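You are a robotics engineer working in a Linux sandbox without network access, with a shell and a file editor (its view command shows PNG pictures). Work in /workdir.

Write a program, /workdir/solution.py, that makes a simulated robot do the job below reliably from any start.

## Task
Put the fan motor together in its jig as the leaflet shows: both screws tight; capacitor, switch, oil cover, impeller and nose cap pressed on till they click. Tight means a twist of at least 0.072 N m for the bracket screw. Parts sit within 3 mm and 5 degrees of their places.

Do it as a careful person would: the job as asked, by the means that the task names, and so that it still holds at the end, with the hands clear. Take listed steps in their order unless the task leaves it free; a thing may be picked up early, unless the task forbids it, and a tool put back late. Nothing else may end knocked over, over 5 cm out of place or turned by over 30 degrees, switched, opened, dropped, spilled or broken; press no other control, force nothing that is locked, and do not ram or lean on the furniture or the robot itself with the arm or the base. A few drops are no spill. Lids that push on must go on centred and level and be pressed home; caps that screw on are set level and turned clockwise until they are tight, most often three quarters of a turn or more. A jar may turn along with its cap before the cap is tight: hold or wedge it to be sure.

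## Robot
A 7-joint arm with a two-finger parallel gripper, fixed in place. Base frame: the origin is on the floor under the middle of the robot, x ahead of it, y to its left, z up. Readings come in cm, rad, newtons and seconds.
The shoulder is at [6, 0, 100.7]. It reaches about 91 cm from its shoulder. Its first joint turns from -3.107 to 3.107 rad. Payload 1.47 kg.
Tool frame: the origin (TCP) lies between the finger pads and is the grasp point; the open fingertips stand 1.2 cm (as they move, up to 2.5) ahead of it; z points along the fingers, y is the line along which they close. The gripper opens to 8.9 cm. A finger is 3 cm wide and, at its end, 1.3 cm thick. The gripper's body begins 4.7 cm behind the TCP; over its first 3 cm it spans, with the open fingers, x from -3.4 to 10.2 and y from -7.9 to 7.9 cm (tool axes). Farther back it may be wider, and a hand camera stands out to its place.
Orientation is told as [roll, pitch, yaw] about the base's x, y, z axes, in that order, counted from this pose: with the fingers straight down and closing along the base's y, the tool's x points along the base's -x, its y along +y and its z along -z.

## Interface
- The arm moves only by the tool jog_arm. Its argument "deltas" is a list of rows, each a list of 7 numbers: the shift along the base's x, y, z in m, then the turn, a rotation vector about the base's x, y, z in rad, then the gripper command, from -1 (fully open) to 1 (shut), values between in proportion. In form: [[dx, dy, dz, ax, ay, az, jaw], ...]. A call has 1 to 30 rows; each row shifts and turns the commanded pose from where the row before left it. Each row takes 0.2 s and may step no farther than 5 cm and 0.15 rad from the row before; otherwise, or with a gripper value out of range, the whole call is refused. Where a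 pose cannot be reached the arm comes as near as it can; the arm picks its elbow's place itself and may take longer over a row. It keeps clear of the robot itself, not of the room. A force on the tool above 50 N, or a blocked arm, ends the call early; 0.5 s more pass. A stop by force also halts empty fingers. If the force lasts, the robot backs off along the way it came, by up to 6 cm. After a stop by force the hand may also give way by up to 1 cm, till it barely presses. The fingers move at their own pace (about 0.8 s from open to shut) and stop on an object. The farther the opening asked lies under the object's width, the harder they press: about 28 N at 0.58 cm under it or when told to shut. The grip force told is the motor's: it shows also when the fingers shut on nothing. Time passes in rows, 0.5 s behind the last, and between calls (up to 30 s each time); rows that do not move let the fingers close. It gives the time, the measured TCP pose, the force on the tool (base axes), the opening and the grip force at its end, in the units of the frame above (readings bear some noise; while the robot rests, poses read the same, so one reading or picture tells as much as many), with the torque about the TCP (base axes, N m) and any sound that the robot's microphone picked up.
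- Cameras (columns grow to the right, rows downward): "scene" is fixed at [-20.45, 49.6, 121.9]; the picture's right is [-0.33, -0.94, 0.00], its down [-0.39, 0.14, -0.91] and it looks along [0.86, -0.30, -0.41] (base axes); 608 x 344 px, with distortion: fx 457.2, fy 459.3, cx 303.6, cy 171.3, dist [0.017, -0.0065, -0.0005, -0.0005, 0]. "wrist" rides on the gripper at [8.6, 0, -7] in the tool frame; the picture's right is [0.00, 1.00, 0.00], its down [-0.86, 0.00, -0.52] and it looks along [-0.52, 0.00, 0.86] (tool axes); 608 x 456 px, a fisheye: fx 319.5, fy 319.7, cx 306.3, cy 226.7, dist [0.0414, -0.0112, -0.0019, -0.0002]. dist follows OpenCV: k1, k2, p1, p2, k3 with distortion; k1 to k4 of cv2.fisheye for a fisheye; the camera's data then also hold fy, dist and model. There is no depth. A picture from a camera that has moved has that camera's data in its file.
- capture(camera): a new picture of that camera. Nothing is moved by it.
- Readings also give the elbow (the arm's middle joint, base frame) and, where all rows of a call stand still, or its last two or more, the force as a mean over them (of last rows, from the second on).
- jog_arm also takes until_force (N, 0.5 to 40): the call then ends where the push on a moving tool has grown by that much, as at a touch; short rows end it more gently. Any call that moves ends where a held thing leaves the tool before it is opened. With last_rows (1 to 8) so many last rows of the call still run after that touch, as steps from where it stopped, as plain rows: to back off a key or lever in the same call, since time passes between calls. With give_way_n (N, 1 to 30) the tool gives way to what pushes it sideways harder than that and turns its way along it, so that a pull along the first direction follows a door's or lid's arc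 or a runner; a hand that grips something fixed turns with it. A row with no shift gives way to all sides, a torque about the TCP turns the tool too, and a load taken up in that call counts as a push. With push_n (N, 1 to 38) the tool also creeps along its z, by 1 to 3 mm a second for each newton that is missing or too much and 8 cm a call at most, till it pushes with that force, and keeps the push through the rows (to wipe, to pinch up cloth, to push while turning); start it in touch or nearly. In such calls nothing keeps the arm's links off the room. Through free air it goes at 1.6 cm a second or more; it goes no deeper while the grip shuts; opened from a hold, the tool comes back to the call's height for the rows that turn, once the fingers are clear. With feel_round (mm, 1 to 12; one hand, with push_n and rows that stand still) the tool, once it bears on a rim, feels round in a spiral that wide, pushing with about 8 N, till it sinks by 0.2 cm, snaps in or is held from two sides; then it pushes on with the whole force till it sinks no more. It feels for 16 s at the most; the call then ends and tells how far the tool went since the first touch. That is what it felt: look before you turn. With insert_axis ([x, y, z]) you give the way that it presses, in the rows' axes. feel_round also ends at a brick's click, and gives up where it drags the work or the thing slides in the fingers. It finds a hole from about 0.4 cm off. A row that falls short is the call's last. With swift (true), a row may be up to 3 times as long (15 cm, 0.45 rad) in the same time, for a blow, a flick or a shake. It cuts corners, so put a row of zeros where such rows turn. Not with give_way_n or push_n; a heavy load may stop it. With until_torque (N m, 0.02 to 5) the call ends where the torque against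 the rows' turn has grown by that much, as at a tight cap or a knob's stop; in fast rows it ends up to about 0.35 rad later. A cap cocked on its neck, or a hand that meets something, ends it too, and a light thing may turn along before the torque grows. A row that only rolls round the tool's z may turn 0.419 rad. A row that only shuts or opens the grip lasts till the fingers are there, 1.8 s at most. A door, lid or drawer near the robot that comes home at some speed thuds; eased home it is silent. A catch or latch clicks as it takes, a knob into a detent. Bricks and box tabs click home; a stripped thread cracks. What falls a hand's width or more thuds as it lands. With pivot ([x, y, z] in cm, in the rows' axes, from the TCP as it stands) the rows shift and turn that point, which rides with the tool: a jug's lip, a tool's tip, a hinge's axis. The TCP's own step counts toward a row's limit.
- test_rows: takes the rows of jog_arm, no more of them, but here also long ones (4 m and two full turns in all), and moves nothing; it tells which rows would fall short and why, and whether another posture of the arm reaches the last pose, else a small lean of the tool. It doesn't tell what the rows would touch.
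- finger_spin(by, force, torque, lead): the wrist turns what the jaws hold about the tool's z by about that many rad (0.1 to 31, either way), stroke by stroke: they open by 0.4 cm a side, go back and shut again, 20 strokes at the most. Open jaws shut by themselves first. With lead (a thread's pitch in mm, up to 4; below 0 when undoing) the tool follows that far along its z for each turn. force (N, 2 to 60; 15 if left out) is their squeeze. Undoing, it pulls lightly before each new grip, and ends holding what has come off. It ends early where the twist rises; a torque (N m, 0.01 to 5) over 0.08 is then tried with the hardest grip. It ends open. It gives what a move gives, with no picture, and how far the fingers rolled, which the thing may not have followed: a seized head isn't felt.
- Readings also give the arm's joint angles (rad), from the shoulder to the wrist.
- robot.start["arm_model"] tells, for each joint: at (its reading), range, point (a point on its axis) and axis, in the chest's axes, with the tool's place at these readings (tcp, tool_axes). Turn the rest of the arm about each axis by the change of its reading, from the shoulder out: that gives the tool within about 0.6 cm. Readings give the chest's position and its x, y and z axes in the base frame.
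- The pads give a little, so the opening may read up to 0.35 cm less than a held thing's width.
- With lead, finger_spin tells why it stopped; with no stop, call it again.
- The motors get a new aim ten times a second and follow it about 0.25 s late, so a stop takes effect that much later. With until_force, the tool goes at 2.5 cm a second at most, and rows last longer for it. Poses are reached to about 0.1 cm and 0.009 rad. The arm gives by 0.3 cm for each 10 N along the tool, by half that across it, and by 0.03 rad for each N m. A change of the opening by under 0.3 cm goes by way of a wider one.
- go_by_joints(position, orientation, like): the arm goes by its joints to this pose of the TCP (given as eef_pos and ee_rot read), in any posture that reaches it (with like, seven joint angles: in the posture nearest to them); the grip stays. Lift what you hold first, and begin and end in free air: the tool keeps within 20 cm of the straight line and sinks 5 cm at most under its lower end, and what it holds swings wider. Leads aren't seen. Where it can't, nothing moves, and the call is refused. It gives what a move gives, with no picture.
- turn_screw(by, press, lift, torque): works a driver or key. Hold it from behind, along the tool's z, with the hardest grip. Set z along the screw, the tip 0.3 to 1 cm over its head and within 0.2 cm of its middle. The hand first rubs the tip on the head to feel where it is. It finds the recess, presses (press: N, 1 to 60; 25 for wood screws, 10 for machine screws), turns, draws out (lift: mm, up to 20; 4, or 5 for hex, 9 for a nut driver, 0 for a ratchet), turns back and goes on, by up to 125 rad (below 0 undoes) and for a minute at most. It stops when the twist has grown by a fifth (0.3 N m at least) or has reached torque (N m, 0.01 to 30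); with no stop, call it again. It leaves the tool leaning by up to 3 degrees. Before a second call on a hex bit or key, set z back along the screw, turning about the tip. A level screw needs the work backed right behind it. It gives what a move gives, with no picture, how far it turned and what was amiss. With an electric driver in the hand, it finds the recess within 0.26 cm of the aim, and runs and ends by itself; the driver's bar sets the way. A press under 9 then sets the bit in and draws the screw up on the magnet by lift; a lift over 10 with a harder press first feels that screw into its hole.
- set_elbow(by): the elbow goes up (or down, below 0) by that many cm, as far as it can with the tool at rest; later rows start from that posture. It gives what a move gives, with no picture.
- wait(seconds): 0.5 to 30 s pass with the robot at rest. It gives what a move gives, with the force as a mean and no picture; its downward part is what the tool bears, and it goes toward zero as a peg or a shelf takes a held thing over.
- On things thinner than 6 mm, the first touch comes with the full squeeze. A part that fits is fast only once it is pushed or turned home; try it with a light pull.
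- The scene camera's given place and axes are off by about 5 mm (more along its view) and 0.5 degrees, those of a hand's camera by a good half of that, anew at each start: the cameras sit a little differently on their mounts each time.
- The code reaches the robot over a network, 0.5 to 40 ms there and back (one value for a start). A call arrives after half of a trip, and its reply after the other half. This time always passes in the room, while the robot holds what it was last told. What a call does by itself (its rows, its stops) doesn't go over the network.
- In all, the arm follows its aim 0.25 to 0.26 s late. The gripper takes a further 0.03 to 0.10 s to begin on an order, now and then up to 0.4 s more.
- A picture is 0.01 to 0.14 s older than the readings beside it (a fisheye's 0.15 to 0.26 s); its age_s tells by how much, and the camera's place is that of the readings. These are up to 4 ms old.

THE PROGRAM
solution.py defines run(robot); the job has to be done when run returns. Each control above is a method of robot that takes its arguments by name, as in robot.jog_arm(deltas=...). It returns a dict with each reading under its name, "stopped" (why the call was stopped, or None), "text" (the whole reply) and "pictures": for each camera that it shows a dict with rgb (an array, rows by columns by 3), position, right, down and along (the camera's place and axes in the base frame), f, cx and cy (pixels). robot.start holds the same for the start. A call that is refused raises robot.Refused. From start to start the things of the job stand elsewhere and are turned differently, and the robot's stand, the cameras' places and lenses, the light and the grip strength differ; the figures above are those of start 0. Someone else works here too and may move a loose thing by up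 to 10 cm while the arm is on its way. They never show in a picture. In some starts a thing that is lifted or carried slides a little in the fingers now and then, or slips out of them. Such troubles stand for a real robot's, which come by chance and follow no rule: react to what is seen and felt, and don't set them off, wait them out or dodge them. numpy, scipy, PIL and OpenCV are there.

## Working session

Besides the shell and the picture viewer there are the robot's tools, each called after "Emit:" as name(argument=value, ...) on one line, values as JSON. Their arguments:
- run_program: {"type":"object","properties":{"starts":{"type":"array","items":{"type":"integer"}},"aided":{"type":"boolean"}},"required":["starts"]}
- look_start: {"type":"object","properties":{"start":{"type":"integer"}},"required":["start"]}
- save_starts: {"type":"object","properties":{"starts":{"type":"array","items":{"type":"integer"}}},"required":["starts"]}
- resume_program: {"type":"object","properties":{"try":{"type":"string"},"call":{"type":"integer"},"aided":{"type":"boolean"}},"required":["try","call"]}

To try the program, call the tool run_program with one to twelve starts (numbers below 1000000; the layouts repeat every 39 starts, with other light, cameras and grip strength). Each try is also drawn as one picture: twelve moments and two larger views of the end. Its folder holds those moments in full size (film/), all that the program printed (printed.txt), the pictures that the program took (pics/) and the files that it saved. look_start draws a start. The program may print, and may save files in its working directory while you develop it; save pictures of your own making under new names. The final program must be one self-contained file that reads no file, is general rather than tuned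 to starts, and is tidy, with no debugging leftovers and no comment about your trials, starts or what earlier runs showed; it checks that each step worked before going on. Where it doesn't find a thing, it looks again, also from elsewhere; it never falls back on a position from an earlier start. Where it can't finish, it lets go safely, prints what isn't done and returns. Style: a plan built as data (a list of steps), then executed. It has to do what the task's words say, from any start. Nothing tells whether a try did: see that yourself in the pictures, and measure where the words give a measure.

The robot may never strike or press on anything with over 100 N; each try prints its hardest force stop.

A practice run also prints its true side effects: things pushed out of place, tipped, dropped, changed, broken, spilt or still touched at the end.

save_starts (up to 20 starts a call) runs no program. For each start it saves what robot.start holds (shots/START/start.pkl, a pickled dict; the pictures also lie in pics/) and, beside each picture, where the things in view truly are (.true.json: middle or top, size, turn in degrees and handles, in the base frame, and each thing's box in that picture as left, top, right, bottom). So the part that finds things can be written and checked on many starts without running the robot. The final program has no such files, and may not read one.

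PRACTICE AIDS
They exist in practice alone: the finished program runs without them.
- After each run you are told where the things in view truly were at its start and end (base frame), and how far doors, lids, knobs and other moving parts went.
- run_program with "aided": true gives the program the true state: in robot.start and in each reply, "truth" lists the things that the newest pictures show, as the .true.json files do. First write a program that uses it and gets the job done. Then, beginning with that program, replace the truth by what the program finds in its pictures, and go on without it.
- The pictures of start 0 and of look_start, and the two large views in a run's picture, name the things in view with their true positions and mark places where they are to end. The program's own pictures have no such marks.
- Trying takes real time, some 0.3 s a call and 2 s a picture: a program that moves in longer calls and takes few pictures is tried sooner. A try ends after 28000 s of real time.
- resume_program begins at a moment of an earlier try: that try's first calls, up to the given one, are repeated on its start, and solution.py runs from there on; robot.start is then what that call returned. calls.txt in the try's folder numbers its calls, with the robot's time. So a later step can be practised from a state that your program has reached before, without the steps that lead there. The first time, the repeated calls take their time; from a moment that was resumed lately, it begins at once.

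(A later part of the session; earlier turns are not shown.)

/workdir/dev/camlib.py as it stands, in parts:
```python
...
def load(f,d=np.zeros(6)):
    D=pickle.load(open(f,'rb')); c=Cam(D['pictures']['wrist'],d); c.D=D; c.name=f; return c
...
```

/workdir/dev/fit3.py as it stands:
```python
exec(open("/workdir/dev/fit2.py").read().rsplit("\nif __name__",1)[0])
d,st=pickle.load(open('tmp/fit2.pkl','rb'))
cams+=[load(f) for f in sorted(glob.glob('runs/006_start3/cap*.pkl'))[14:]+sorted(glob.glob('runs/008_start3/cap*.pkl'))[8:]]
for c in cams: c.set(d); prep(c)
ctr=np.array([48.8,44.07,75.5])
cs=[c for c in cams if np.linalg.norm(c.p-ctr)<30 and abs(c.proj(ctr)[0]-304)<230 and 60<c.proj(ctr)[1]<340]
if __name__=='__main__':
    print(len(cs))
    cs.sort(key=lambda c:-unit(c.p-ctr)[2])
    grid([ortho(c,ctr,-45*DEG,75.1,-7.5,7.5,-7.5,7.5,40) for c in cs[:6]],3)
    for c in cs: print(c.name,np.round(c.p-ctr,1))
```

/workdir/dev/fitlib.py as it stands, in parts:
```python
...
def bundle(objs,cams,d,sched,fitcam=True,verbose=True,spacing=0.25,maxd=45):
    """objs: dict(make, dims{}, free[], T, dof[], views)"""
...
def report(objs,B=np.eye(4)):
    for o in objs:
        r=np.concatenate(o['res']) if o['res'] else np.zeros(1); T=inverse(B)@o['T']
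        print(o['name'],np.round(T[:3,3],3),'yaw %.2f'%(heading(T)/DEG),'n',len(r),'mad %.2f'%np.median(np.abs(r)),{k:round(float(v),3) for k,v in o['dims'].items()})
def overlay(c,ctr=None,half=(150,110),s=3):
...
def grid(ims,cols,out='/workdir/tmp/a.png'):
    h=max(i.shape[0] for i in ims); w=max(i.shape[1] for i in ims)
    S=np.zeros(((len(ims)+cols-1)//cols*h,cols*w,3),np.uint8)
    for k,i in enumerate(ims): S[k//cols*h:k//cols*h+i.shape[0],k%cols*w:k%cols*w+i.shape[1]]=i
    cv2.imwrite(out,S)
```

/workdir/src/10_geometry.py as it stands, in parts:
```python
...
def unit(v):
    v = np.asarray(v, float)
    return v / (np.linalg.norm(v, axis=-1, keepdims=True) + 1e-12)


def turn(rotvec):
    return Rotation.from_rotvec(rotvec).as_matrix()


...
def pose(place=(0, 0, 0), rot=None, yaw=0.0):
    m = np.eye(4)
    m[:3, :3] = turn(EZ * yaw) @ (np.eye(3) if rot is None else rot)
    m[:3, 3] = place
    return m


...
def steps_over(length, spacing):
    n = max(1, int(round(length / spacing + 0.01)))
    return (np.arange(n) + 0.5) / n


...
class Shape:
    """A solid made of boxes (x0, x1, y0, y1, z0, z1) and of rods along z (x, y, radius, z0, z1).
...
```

View /workdir/tmp/a.png

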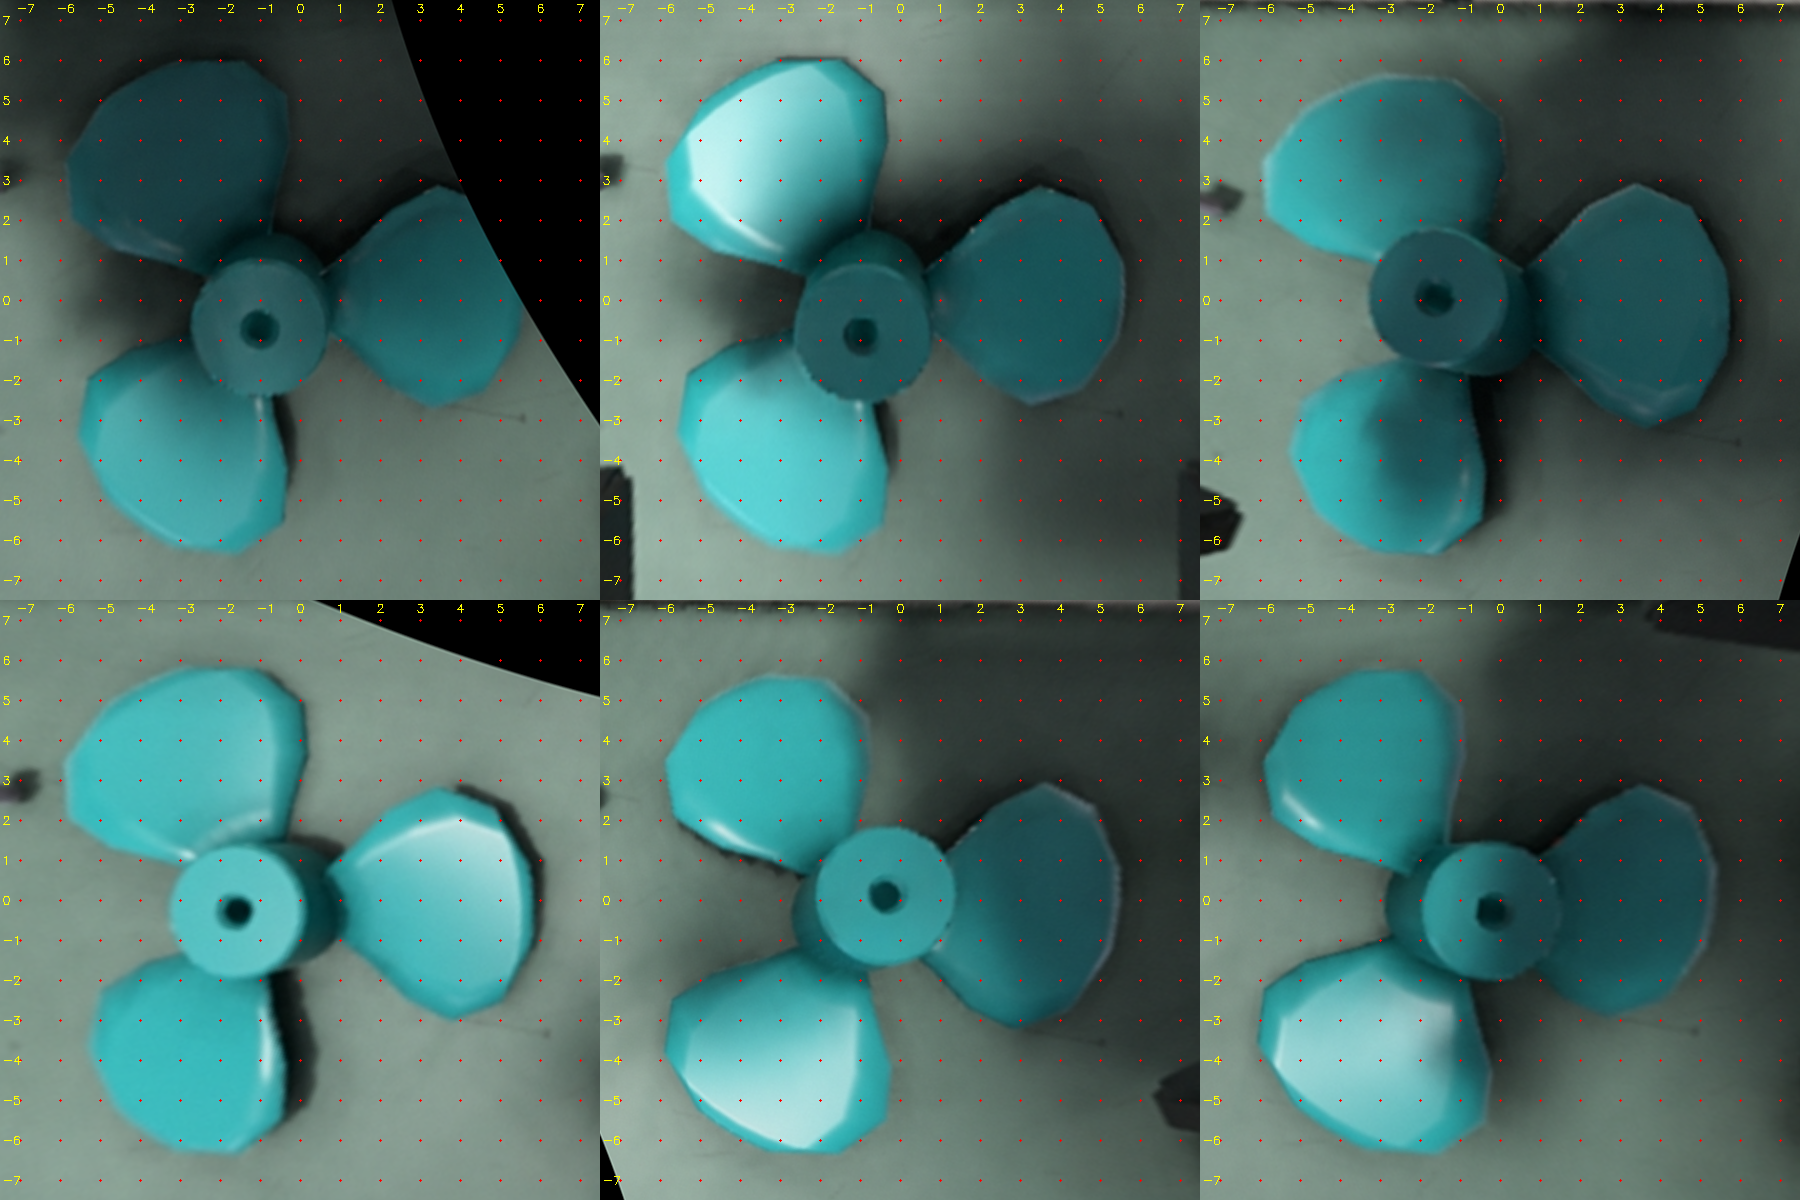

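```bash
cd /workdir; cat > dev/fit4.py <<'E'
exec(open("/workdir/dev/fit3.py").read().rsplit("\nif __name__",1)[0])
X=[1.5,2.6,3.4,4.3,5.5,6.3,6.3,5.5,4.3,3.4,2.6,1.5]; Y=[.75,1.6,2.3,2.85,2.3,.9,-.9,-2.3,-2.85,-2.3,-1.6,-.75]
class S2(Shape):
    def _creases(s,sp):
        rims,s.rims=s.rims,[]; f=Shape._creases(s,sp); s.rims=rims
        for rim in rims:
            for a,b in zip(rim[:-1],rim[1:]):
                t=steps_over(1,.2); f.append((a+t[:,None]*(b-a),unit(b-a),EZ*0))
        return f
def imp(r,ri,h,**k):
    P=np.array([[k['x%d'%i],k['y%d'%i],k['z%d'%i]] for i in range(12)])
    return S2([],[(0,0,r,0,h)],[(0,0,ri,0,h)],rims=[P@turn(EZ*a).T for a in np.arange(3)*2*np.pi/3])
dims=dict(r=1.5,ri=.38,h=2.2)
for i in range(12): dims.update({'x%d'%i:X[i],'y%d'%i:Y[i],'z%d'%i:1.0-.2*Y[i]})
o=O('imp',imp,pose([48.8,44.07,74],yaw=-45*DEG)@pose([-.8,-.1,0],yaw=-1*DEG),**dims); o['maxd']=27
free=[k for k in dims if k not in('x0','x11','x1','x10','x2','x9')]; o['free']=[]
d=bundle([o],cs,d,[4,3,3],spacing=.2,fitcam=False)
o['free']=free
d=bundle([o],cs,d,[4,4,3,3,3,2,2,2,1.5,1,1,1],spacing=.2,fitcam=False)
report([o]); print(np.round([[o['dims'][a+str(i)] for a in 'xyz'] for i in range(12)],2))
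cs.sort(key=lambda c:np.linalg.norm(c.p-ctr)); grid([overlay(c,ctr,(150,130),2) for c in [cs[i] for i in (0,2,3,4,5,6)]],3)
E
python dev/fit4.py | tail -15
```

```text
sig 1 n 4793 mad 0.348 [-0.195  0.191 -0.286] [-0.111 -0.153 -0.059]
sig 1 n 4807 mad 0.351 [-0.195  0.191 -0.286] [-0.111 -0.153 -0.059]
imp [48.044 44.572 74.   ] yaw -40.55 n 4807 mad 0.35 {'r': 1.596, 'ri': 0.293, 'h': 2.159, 'x0': 1.5, 'y0': 0.761, 'z0': 1.098, 'x1': 2.6, 'y1': 1.601, 'z1': 1.138, 'x2': 3.4, 'y2': 2.263, 'z2': 1.172, 'x3': 4.574, 'y3': 2.698, 'z3': 1.142, 'x4': 5.857, 'y4': 2.093, 'z4': 1.033, 'x5': 6.635, 'y5': 0.444, 'z5': 0.765, 'x6': 6.483, 'y6': -1.401, 'z6': 0.515, 'x7': 5.481, 'y7': -2.923, 'z7': 0.364, 'x8': 4.269, 'y8': -2.893, 'z8': 0.869, 'x9': 3.4, 'y9': -2.5, 'z9': 0.859, 'x10': 2.6, 'y10': -1.906, 'z10': 0.504, 'x11': 1.5, 'y11': -0.544, 'z11': 1.293}
[[ 1.5   0.76  1.1 ]
 [ 2.6   1.6   1.14]
 [ 3.4   2.26  1.17]
 [ 4.57  2.7   1.14]
 [ 5.86  2.09  1.03]
 [ 6.63  0.44  0.76]
 [ 6.48 -1.4   0.52]
 [ 5.48 -2.92  0.36]
 [ 4.27 -2.89  0.87]
 [ 3.4  -2.5   0.86]
 [ 2.6  -1.91  0.5 ]
 [ 1.5  -0.54  1.29]]
```

View /workdir/tmp/a.png

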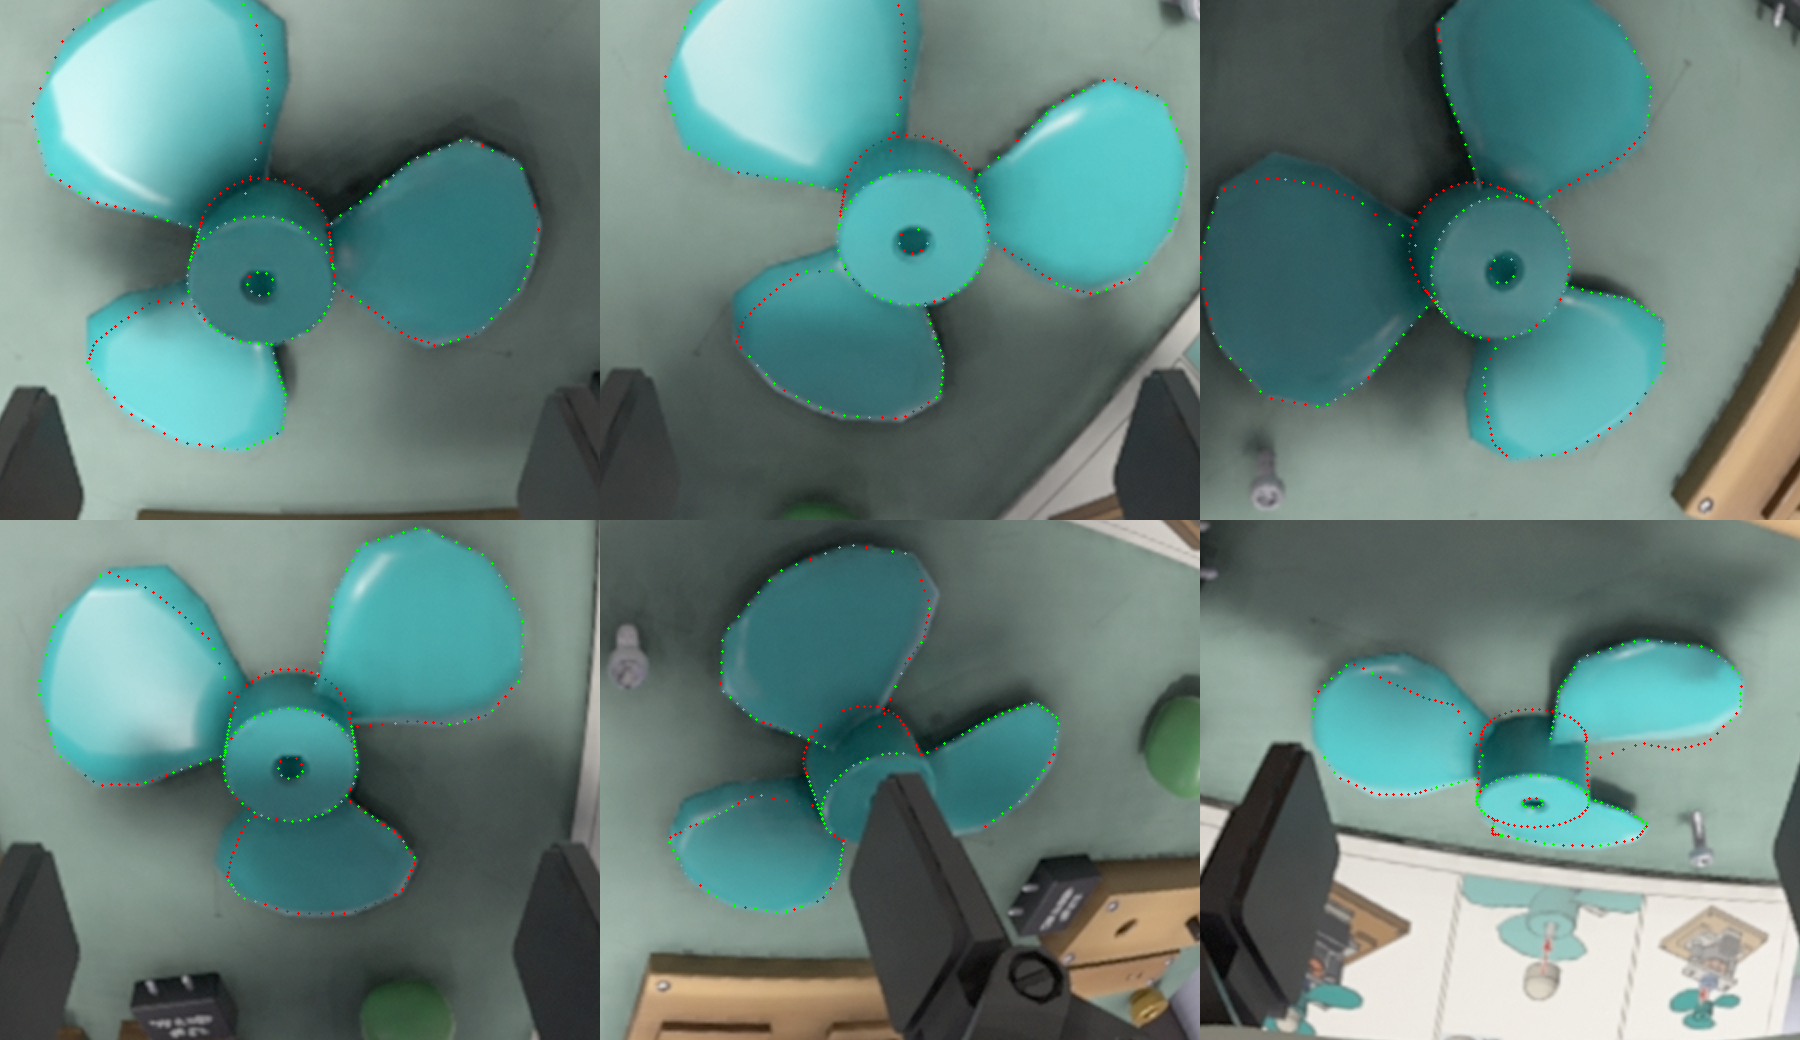

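```bash
cd /workdir; sed -i "s/1.0-.2\*Y\[i\]/1.05+.28*Y[i]/; s/dims=dict(r=1.5,ri=.38,h=2.2)/dims=dict(r=1.6,ri=.4,h=2.2,zb=0.)/; s/def imp(r,ri,h,/def imp(r,ri,h,zb,/; s/\[(0,0,r,0,h)\],\[(0,0,ri,0,h)\]/[(0,0,r,zb,h)],[(0,0,ri,0,h)]/; s/^o\['free'\]=free/o['free']=free; o['dof']=[0,1]; o['T']=pose(o['T'][:3,3],yaw=-45*DEG)/" dev/fit4.py; python dev/fit4.py | tail -13 | cut -c1-160
```

```text
imp [48.045 44.571 74.   ] yaw -45.00 n 5656 mad 0.36 {'r': 1.597, 'ri': 0.293, 'h': 2.16, 'zb': 0.226, 'x0': 1.5, 'y0': 0.912, 'z0': 1.107, 'x1': 2.6, 'y1': 1.
[[ 1.5   0.91  1.11]
 [ 2.6   1.94  1.14]
 [ 3.4   2.63  1.17]
 [ 4.39  3.04  1.14]
 [ 5.69  2.5   1.06]
 [ 6.57  0.97  0.76]
 [ 6.58 -0.88  0.53]
 [ 5.7  -2.48  0.33]
 [ 4.36 -3.04  0.2 ]
 [ 3.4  -2.61  0.19]
 [ 2.6  -1.83  0.34]
 [ 1.5  -0.85  0.14]]
```

View /workdir/tmp/a.png

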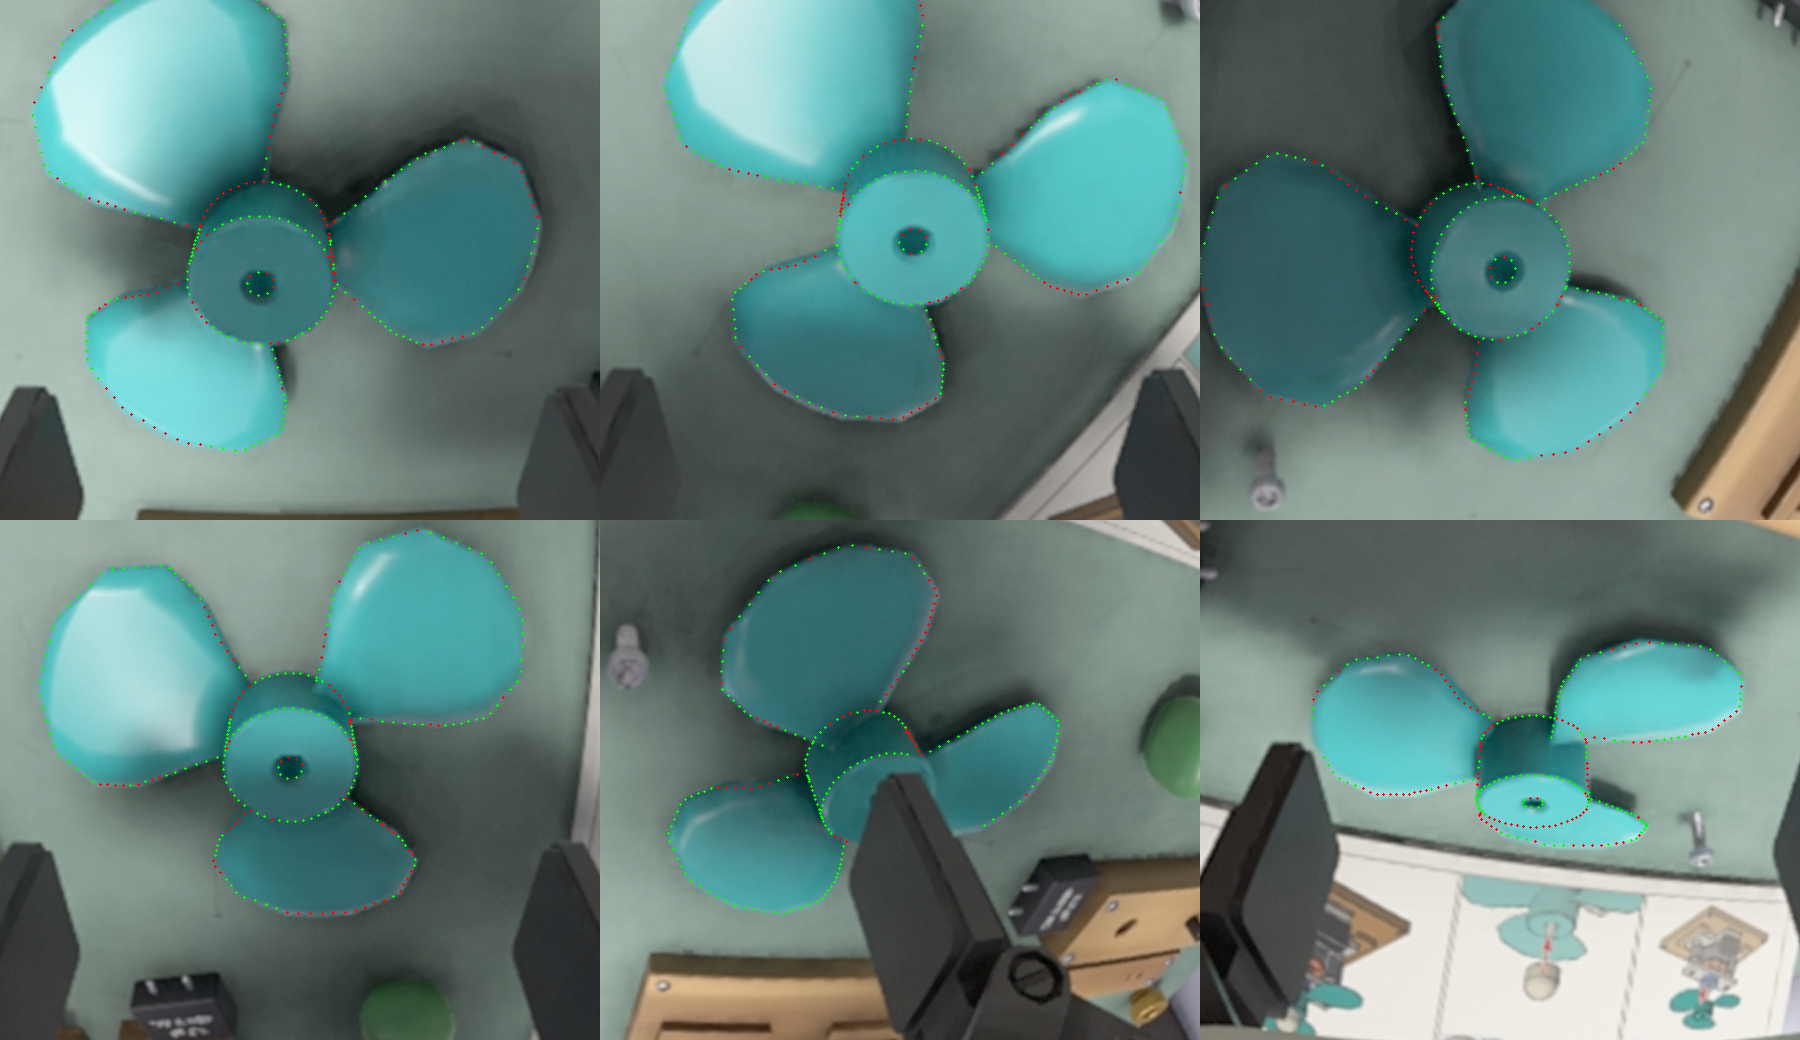

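```bash
cd /workdir
cat > src/10_geometry.py <<'E'
"""Puts the fan motor together in its jig.

Lengths are in cm, angles in rad, and poses are 4 x 4 matrices in the robot's base frame.
"""

from dataclasses import dataclass, field
from functools import cache, cached_property
from itertools import product

import cv2
import numpy as np
from scipy import ndimage
from scipy.spatial.transform import Rotation

EX, EY, EZ = np.eye(3)
DEG = np.pi / 180


class Trouble(Exception):
    """Something did not go as it should."""


# ---------------------------------------------------------------- geometry

def norm(v):
    return np.linalg.norm(v, axis=-1)


def unit(v):
    v = np.asarray(v, float)
    return v / (norm(v)[..., None] + 1e-12)


def turn(vector):
    vector = np.asarray(vector, float)
    return Rotation.from_rotvec(vector.reshape(-1, 3)).as_matrix().reshape(vector.shape + (3,))


def turn_between(a, b):
    """The rotation vector that takes the axes of pose a to those of pose b."""
    return Rotation.from_matrix(b[..., :3, :3] @ a[..., :3, :3].swapaxes(-1, -2)).as_rotvec()


def shortest_turn(a, b):
    """The rotation matrix that takes direction a to direction b."""
    a, b = unit(a), unit(b)
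    axis = np.cross(a, b)
    return turn(np.arctan2(norm(axis), a @ b) * (unit(axis) if norm(axis) > 1e-6 else EX))


def wrap(angle, period=2 * np.pi):
    return (angle + period / 2) % period - period / 2


def pose(place=(0, 0, 0), axes=np.eye(3), yaw=0.0):
    """A pose, or a stack of poses: the axes turned about the vertical and set at a place."""
    place, axes = np.asarray(place, float), turn(np.multiply.outer(yaw, EZ)) @ axes
    m = np.zeros(np.broadcast_shapes(place.shape[:-1], axes.shape[:-2]) + (4, 4))
    m[..., :3, :3], m[..., :3, 3], m[..., 3, 3] = axes, place, 1
    return m


def inverse(m):
    return np.linalg.inv(m)


def apply(m, points):
    points = np.asarray(points)
    if points.ndim == 1:
        return m[..., :3, :3] @ points + m[..., :3, 3]
    return points @ m[..., :3, :3].swapaxes(-1, -2) + m[..., None, :3, 3]


def shifted(m, by):
    return pose(m[..., :3, 3] + by, m[..., :3, :3])


def nudged(m, step, about):
    """The pose m after a shift by step[:3] and a turn by step[3:] about a point."""
    r = turn(step[3:])
    return pose(about + r @ (m[:3, 3] - about) + step[:3], r @ m[:3, :3])


def heading(m):
    return np.arctan2(m[..., 1, 0], m[..., 0, 0])


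def ring(angles):
    return np.stack([np.cos(angles), np.sin(angles), np.zeros_like(angles)], -1)


def fractions(length, spacing):
    count = max(1, round(length / spacing))
    return (np.arange(count) + 0.5) / count


def span(a, b, spacing):
    return np.linspace(a, b, int(np.ceil(abs(b - a) / spacing)) + 1)


def lattice(*axes):
    return np.stack(np.meshgrid(*axes, indexing="ij"), -1).reshape(-1, len(axes))


def mirrored(boxes, axis=0):
    """The boxes and their mirror images."""
    boxes = np.array(boxes, float).reshape(-1, 3, 2)
    other = boxes.copy()
    other[:, axis] = -boxes[:, axis, ::-1]
    return np.concatenate([boxes, other]).reshape(-1, 6).tolist()


class Shape:
    """A solid of boxes (x0, x1, y0, y1, z0, z1), rods along z (x, y, radius, z0, z1), balls (z, radius)
    and thin sheets (their outlines). Bores, given like rods, add edges that show in pictures."""

    def __init__(self, boxes=(), rods=(), bores=(), balls=(), sheets=()):
        self.boxes = np.array(boxes, float).reshape(-1, 3, 2)
        self.rods = np.array(rods, float).reshape(-1, 5)
        self.bores, self.balls, self.sheets = bores, balls, sheets

    def distance(self, points):
        """The signed distance of points from the solid, sheets apart."""
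        p = points[..., None, :]
        x, y, radius, z0, z1 = self.rods.T
        beyond = [np.maximum(self.boxes[:, :, 0] - p, p - self.boxes[:, :, 1]),
                  np.stack([np.hypot(p[..., 0] - x, p[..., 1] - y) - radius,
                            np.maximum(z0 - p[..., 2], p[..., 2] - z1)], -1)]
        found = [norm(d.clip(0)) + d.max(-1).clip(None, 0) for d in beyond]
        return np.concatenate(found + [norm(p - z * EZ) - r for z, r in self.balls], -1).min(-1)

    def hides(self, points, eye):
        """Which of the points does the solid hide from the eye?"""
        p = points[:, None, :]
        d = np.where(np.abs(eye - p) < 1e-9, 1e-9, eye - p)
        a, b = (self.boxes[:, :, 0] - p) / d, (self.boxes[:, :, 1] - p) / d
        hidden = (np.minimum(a, b).max(-1).clip(0) < np.maximum(a, b).min(-1).clip(None, 1)).any(1)
        off, flat = p[..., :2] - self.rods[:, :2], d[..., :2]
        aa, ab = (flat ** 2).sum(-1), (off * flat).sum(-1)
        root = np.sqrt((ab ** 2 - aa * ((off ** 2).sum(-1) - self.rods[:, 2] ** 2)).clip(0))
        a, b = (self.rods[:, 3] - p[..., 2]) / d[..., 2], (self.rods[:, 4] - p[..., 2]) / d[..., 2]
        hidden |= (np.maximum((-ab - root) / aa, np.minimum(a, b)).clip(0)
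                   < np.minimum((-ab + root) / aa, np.maximum(a, b)).clip(None, 1)).any(1)
        p, d = p[:, 0], d[:, 0]
        for z, radius in self.balls:
            nearest = (((z * EZ - p) * d).sum(1) / (d * d).sum(1)).clip(0, 1)
            hidden |= norm(p + nearest[:, None] * d - z * EZ) < radius
        for outline in self.sheets:
            middle = outline.mean(0)
            normal = np.linalg.svd(outline - middle)[2][2]
            meet = p + (((middle - p) @ normal) / (d @ normal))[:, None] * d
            sides = np.cross(np.roll(outline, -1, 0) - outline, meet[:, None] - outline) @ normal
            hidden |= ((sides > 0).all(1) | (sides < 0).all(1)) & (((meet - p) * unit(d)).sum(1) > 0.4)
        return hidden

    @cache
    def creases(self, spacing):
        found = []
        for box, axis, sj, sk in product(self.boxes, range(3), (0, 1), (0, 1)):
            j, k = (axis + 1) % 3, (axis + 2) % 3
            length = box[axis, 1] - box[axis, 0]
            along = box[axis, 0] + length * fractions(length, spacing)
            p, out = np.empty((len(along), 3)), np.zeros(3)
            p[:, axis], p[:, j], p[:, k] = along, box[j, sj], box[k, sk]
            out[j], out[k] = 2 * sj - 1, 2 * sk - 1
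            found.append((p, np.eye(3)[axis], out))
        for rounds, sign in ((self.rods, 1), (self.bores, -0.2)):
            for x, y, radius, z0, z1 in rounds:
                out = ring(2 * np.pi * fractions(max(2 * np.pi * radius, 8 * spacing), spacing))
                found += [(out * radius + (x, y, z), np.cross(EZ, out), out * sign + EZ * up)
                          for z, up in ((z0, -1), (z1, 1))]
        for outline in self.sheets:
            found += [(a + fractions(norm(b - a), spacing)[:, None] * (b - a), unit(b - a), 0 * EZ)
                      for a, b in zip(outline[:-1], outline[1:])]
        return self._joined(found)

    @staticmethod
    def _joined(found):
        return [np.concatenate([np.broadcast_to(f[i], f[0].shape) for f in found]) for i in range(3)]

    def edges(self, eye, spacing):
        """Points on the edges and outlines that the eye sees, and the edges' directions there."""
        found = [self.creases(spacing)]
        for x, y, radius, z0, z1 in self.rods:
            towards = np.arctan2(eye[1] - y, eye[0] - x)
            half = np.arccos(min(1, radius / (np.hypot(eye[0] - x, eye[1] - y) + 1e-9)))
            heights = z0 + (z1 - z0) * fractions(z1 - z0, spacing)
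            found += [(out * radius + (x, y, 0) + heights[:, None] * EZ, EZ, out)
                      for out in ring(towards + np.array([-half, half]))]
        for z, radius in self.balls:
            ray = eye - z * EZ
            sine = min(1, radius / norm(ray))
            round_it = ring(2 * np.pi * fractions(2 * np.pi * radius, spacing)) @ shortest_turn(EZ, ray).T
            out = round_it * np.sqrt(1 - sine ** 2) + unit(ray) * sine
            found.append((out * radius + z * EZ, np.cross(unit(ray), round_it), out))
        points, tangents, out = self._joined(found)
        seen = ~self.hides(points + 0.02 * out, eye)
        return points[seen], tangents[seen], out[seen]

    @cache
    def skin(self, spacing):
        """Points spread over the surface, corners and rims included."""
        def circle(radius, x, y, z):
            count = max(2 * np.pi * radius, 6 * spacing) if radius > 0 else 0
            return ring(2 * np.pi * fractions(count, spacing)) * radius + (x, y, z)

        found = []
        for box in self.boxes:
            p = lattice(*[span(*side, spacing) for side in box])
            found.append(p[((p == box[:, 0]) | (p == box[:, 1])).any(1)])
        for x, y, radius, z0, z1 in self.rods:
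            found += [circle(radius, x, y, z) for z in span(z0, z1, spacing)]
            found += [circle(r, x, y, z) for r in span(0, radius, spacing)[:-1] for z in (z0, z1)]
        for z, radius in self.balls:
            found += [circle(radius * np.sin(a), 0, 0, z + radius * np.cos(a))
                      for a in span(0, np.pi, spacing / radius)]
        for outline in self.sheets:
            rim = np.concatenate([np.linspace(a, b, int(norm(b - a) / spacing) + 2)[:-1]
                                  for a, b in zip(outline, np.roll(outline, -1, 0))])
            found += [rim + t * (outline.mean(0) - rim) for t in span(0, 0.97, spacing / 3)]
        points = np.concatenate(found)
        return points[self.distance(points) > -0.02]
E
python - <<'E'
import pickle,json,glob,numpy as np
d,st=pickle.load(open('/workdir/tmp/fit2.pkl','rb'))
for T,dm in st: print({k:round(float(v),2) for k,v in dm.items()})
import collections
c=collections.Counter()
for s in range(39):
    for t in json.load(open(f'/workdir/shots/{s}/pics/000_scene.true.json'))['things']: c[t['name']]+=1
print(c)
E
```

```text
{'hx': 6.98, 'hy': 6.46, 'h': 1.2, 'rh': 1.8, 'xi': 5.14, 'xo': 5.99, 'y0': -3.26, 'y1': -2.35, 'y2': 2.37, 'y3': 3.23, 'g': 1.38, 'sx': 4.02, 'e': 0.59}
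{'hx': 7.52, 'hy': 2.27, 'h': 2.08, 'x1': -4.52, 'r1': 0.55, 'x2': 0.49, 'x3': 4.79, 'pr': 0.36, 'ph': 3.04, 'e': 0.62}
{'hx': 6.02, 'hy': 1.52, 'h': 1.17, 'x1': -2.73, 's1': 0.69, 'x2': 3.15, 's2': 0.51, 'r': 0.21, 'e': 0.62}
{'hx': 4.97, 'hy': 2.18, 'h': 1.22, 'px': 4.0, 'ra': 0.59, 'rb': 0.59, 'ca': 0.84, 'cb': 0.88, 'ch': 1.97, 'ph': 5.58, 'br': 0.94, 'hr': 0.23, 'wt': 1.67, 'wy': -5.37, 'th': 0.42, 'ww': 1.52, 'wy0': -5.31, 'wy1': -3.68, 'wh': 1.27, 'yt': 1.18, 'yy': 5.38, 'yw': 1.12, 'yy0': 3.81, 'yy1': 5.38, 'yh': 1.29, 'wp': 0.72, 'yp': 0.5, 'pr': 0.22}
{'r': 0.87, 'ri': 0.55, 'h': 1.59}
{'r': 2.78, 'ri': 1.51, 'z0': 0.47, 'z1': 3.06, 'ex': 4.0, 'ea': 0.94, 'eb': 0.93, 'ia': 0.72, 'ib': 0.72, 'e0': 0.31, 'e1': 2.96, 'cr': 2.2, 'h': 3.6}
{'r0': 0.51, 'z0': 1.63, 'r': 1.34, 'z1': 3.84, 'r1': 0.49, 'z2': 7.32, 'r2': 0.29, 'h': 10.62}
{'r': 0.8, 'ri': 0.53, 'h': 1.08}
{'hx': 5.01, 'hy': 1.51, 'z0': 0.57, 'h': 1.36, 'br': 0.91, 'px': 3.97, 'ra': 0.29, 'rb': 0.37}
{'r': 1.25, 'r0': 0.8, 'ri': 0.54, 'h0': 0.9, 'h': 1.72}
{'hx': 1.66, 'hy': 0.72, 'z0': 0.64, 'z1': 3.12, 'ps': 0.71, 'pr': 0.08}
{'hx': 0.99, 'hy': 0.76, 'z0': 0.62, 'z1': 2.59, 'ps': 0.5, 'pr': 0.07, 'kr': 0.31, 'h': 3.07}
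{'r0': 0.24, 'z0': 1.63, 'r': 0.43, 'h': 1.97}
{'r': 1.6, 'ri': 0.53, 'h': 1.25}
{'r': 1.48, 'ri': 0.66, 'h': 2.04}
{'r': 1.12, 'z0': 1.17, 'bz': 1.13, 'br': 1.09}
Counter({'bracket screw': 56, 'motor foot bracket': 39, 'wound stator': 39, 'rotor': 39, 'motor top bracket': 39, 'flanged bush': 39, 'run capacitor': 39, 'speed switch': 39, 'oil cover': 39, 'fan impeller': 39, 'nose cap': 39, 'plain bush': 38, 'shaft spacer': 37, 'yellow link bar': 13, 'green cross screwdriver': 12, 'protection card': 12, 'blue link bar': 9, 'leaflet': 6, 'blade fuse': 3, 'lithium cell': 2})
```

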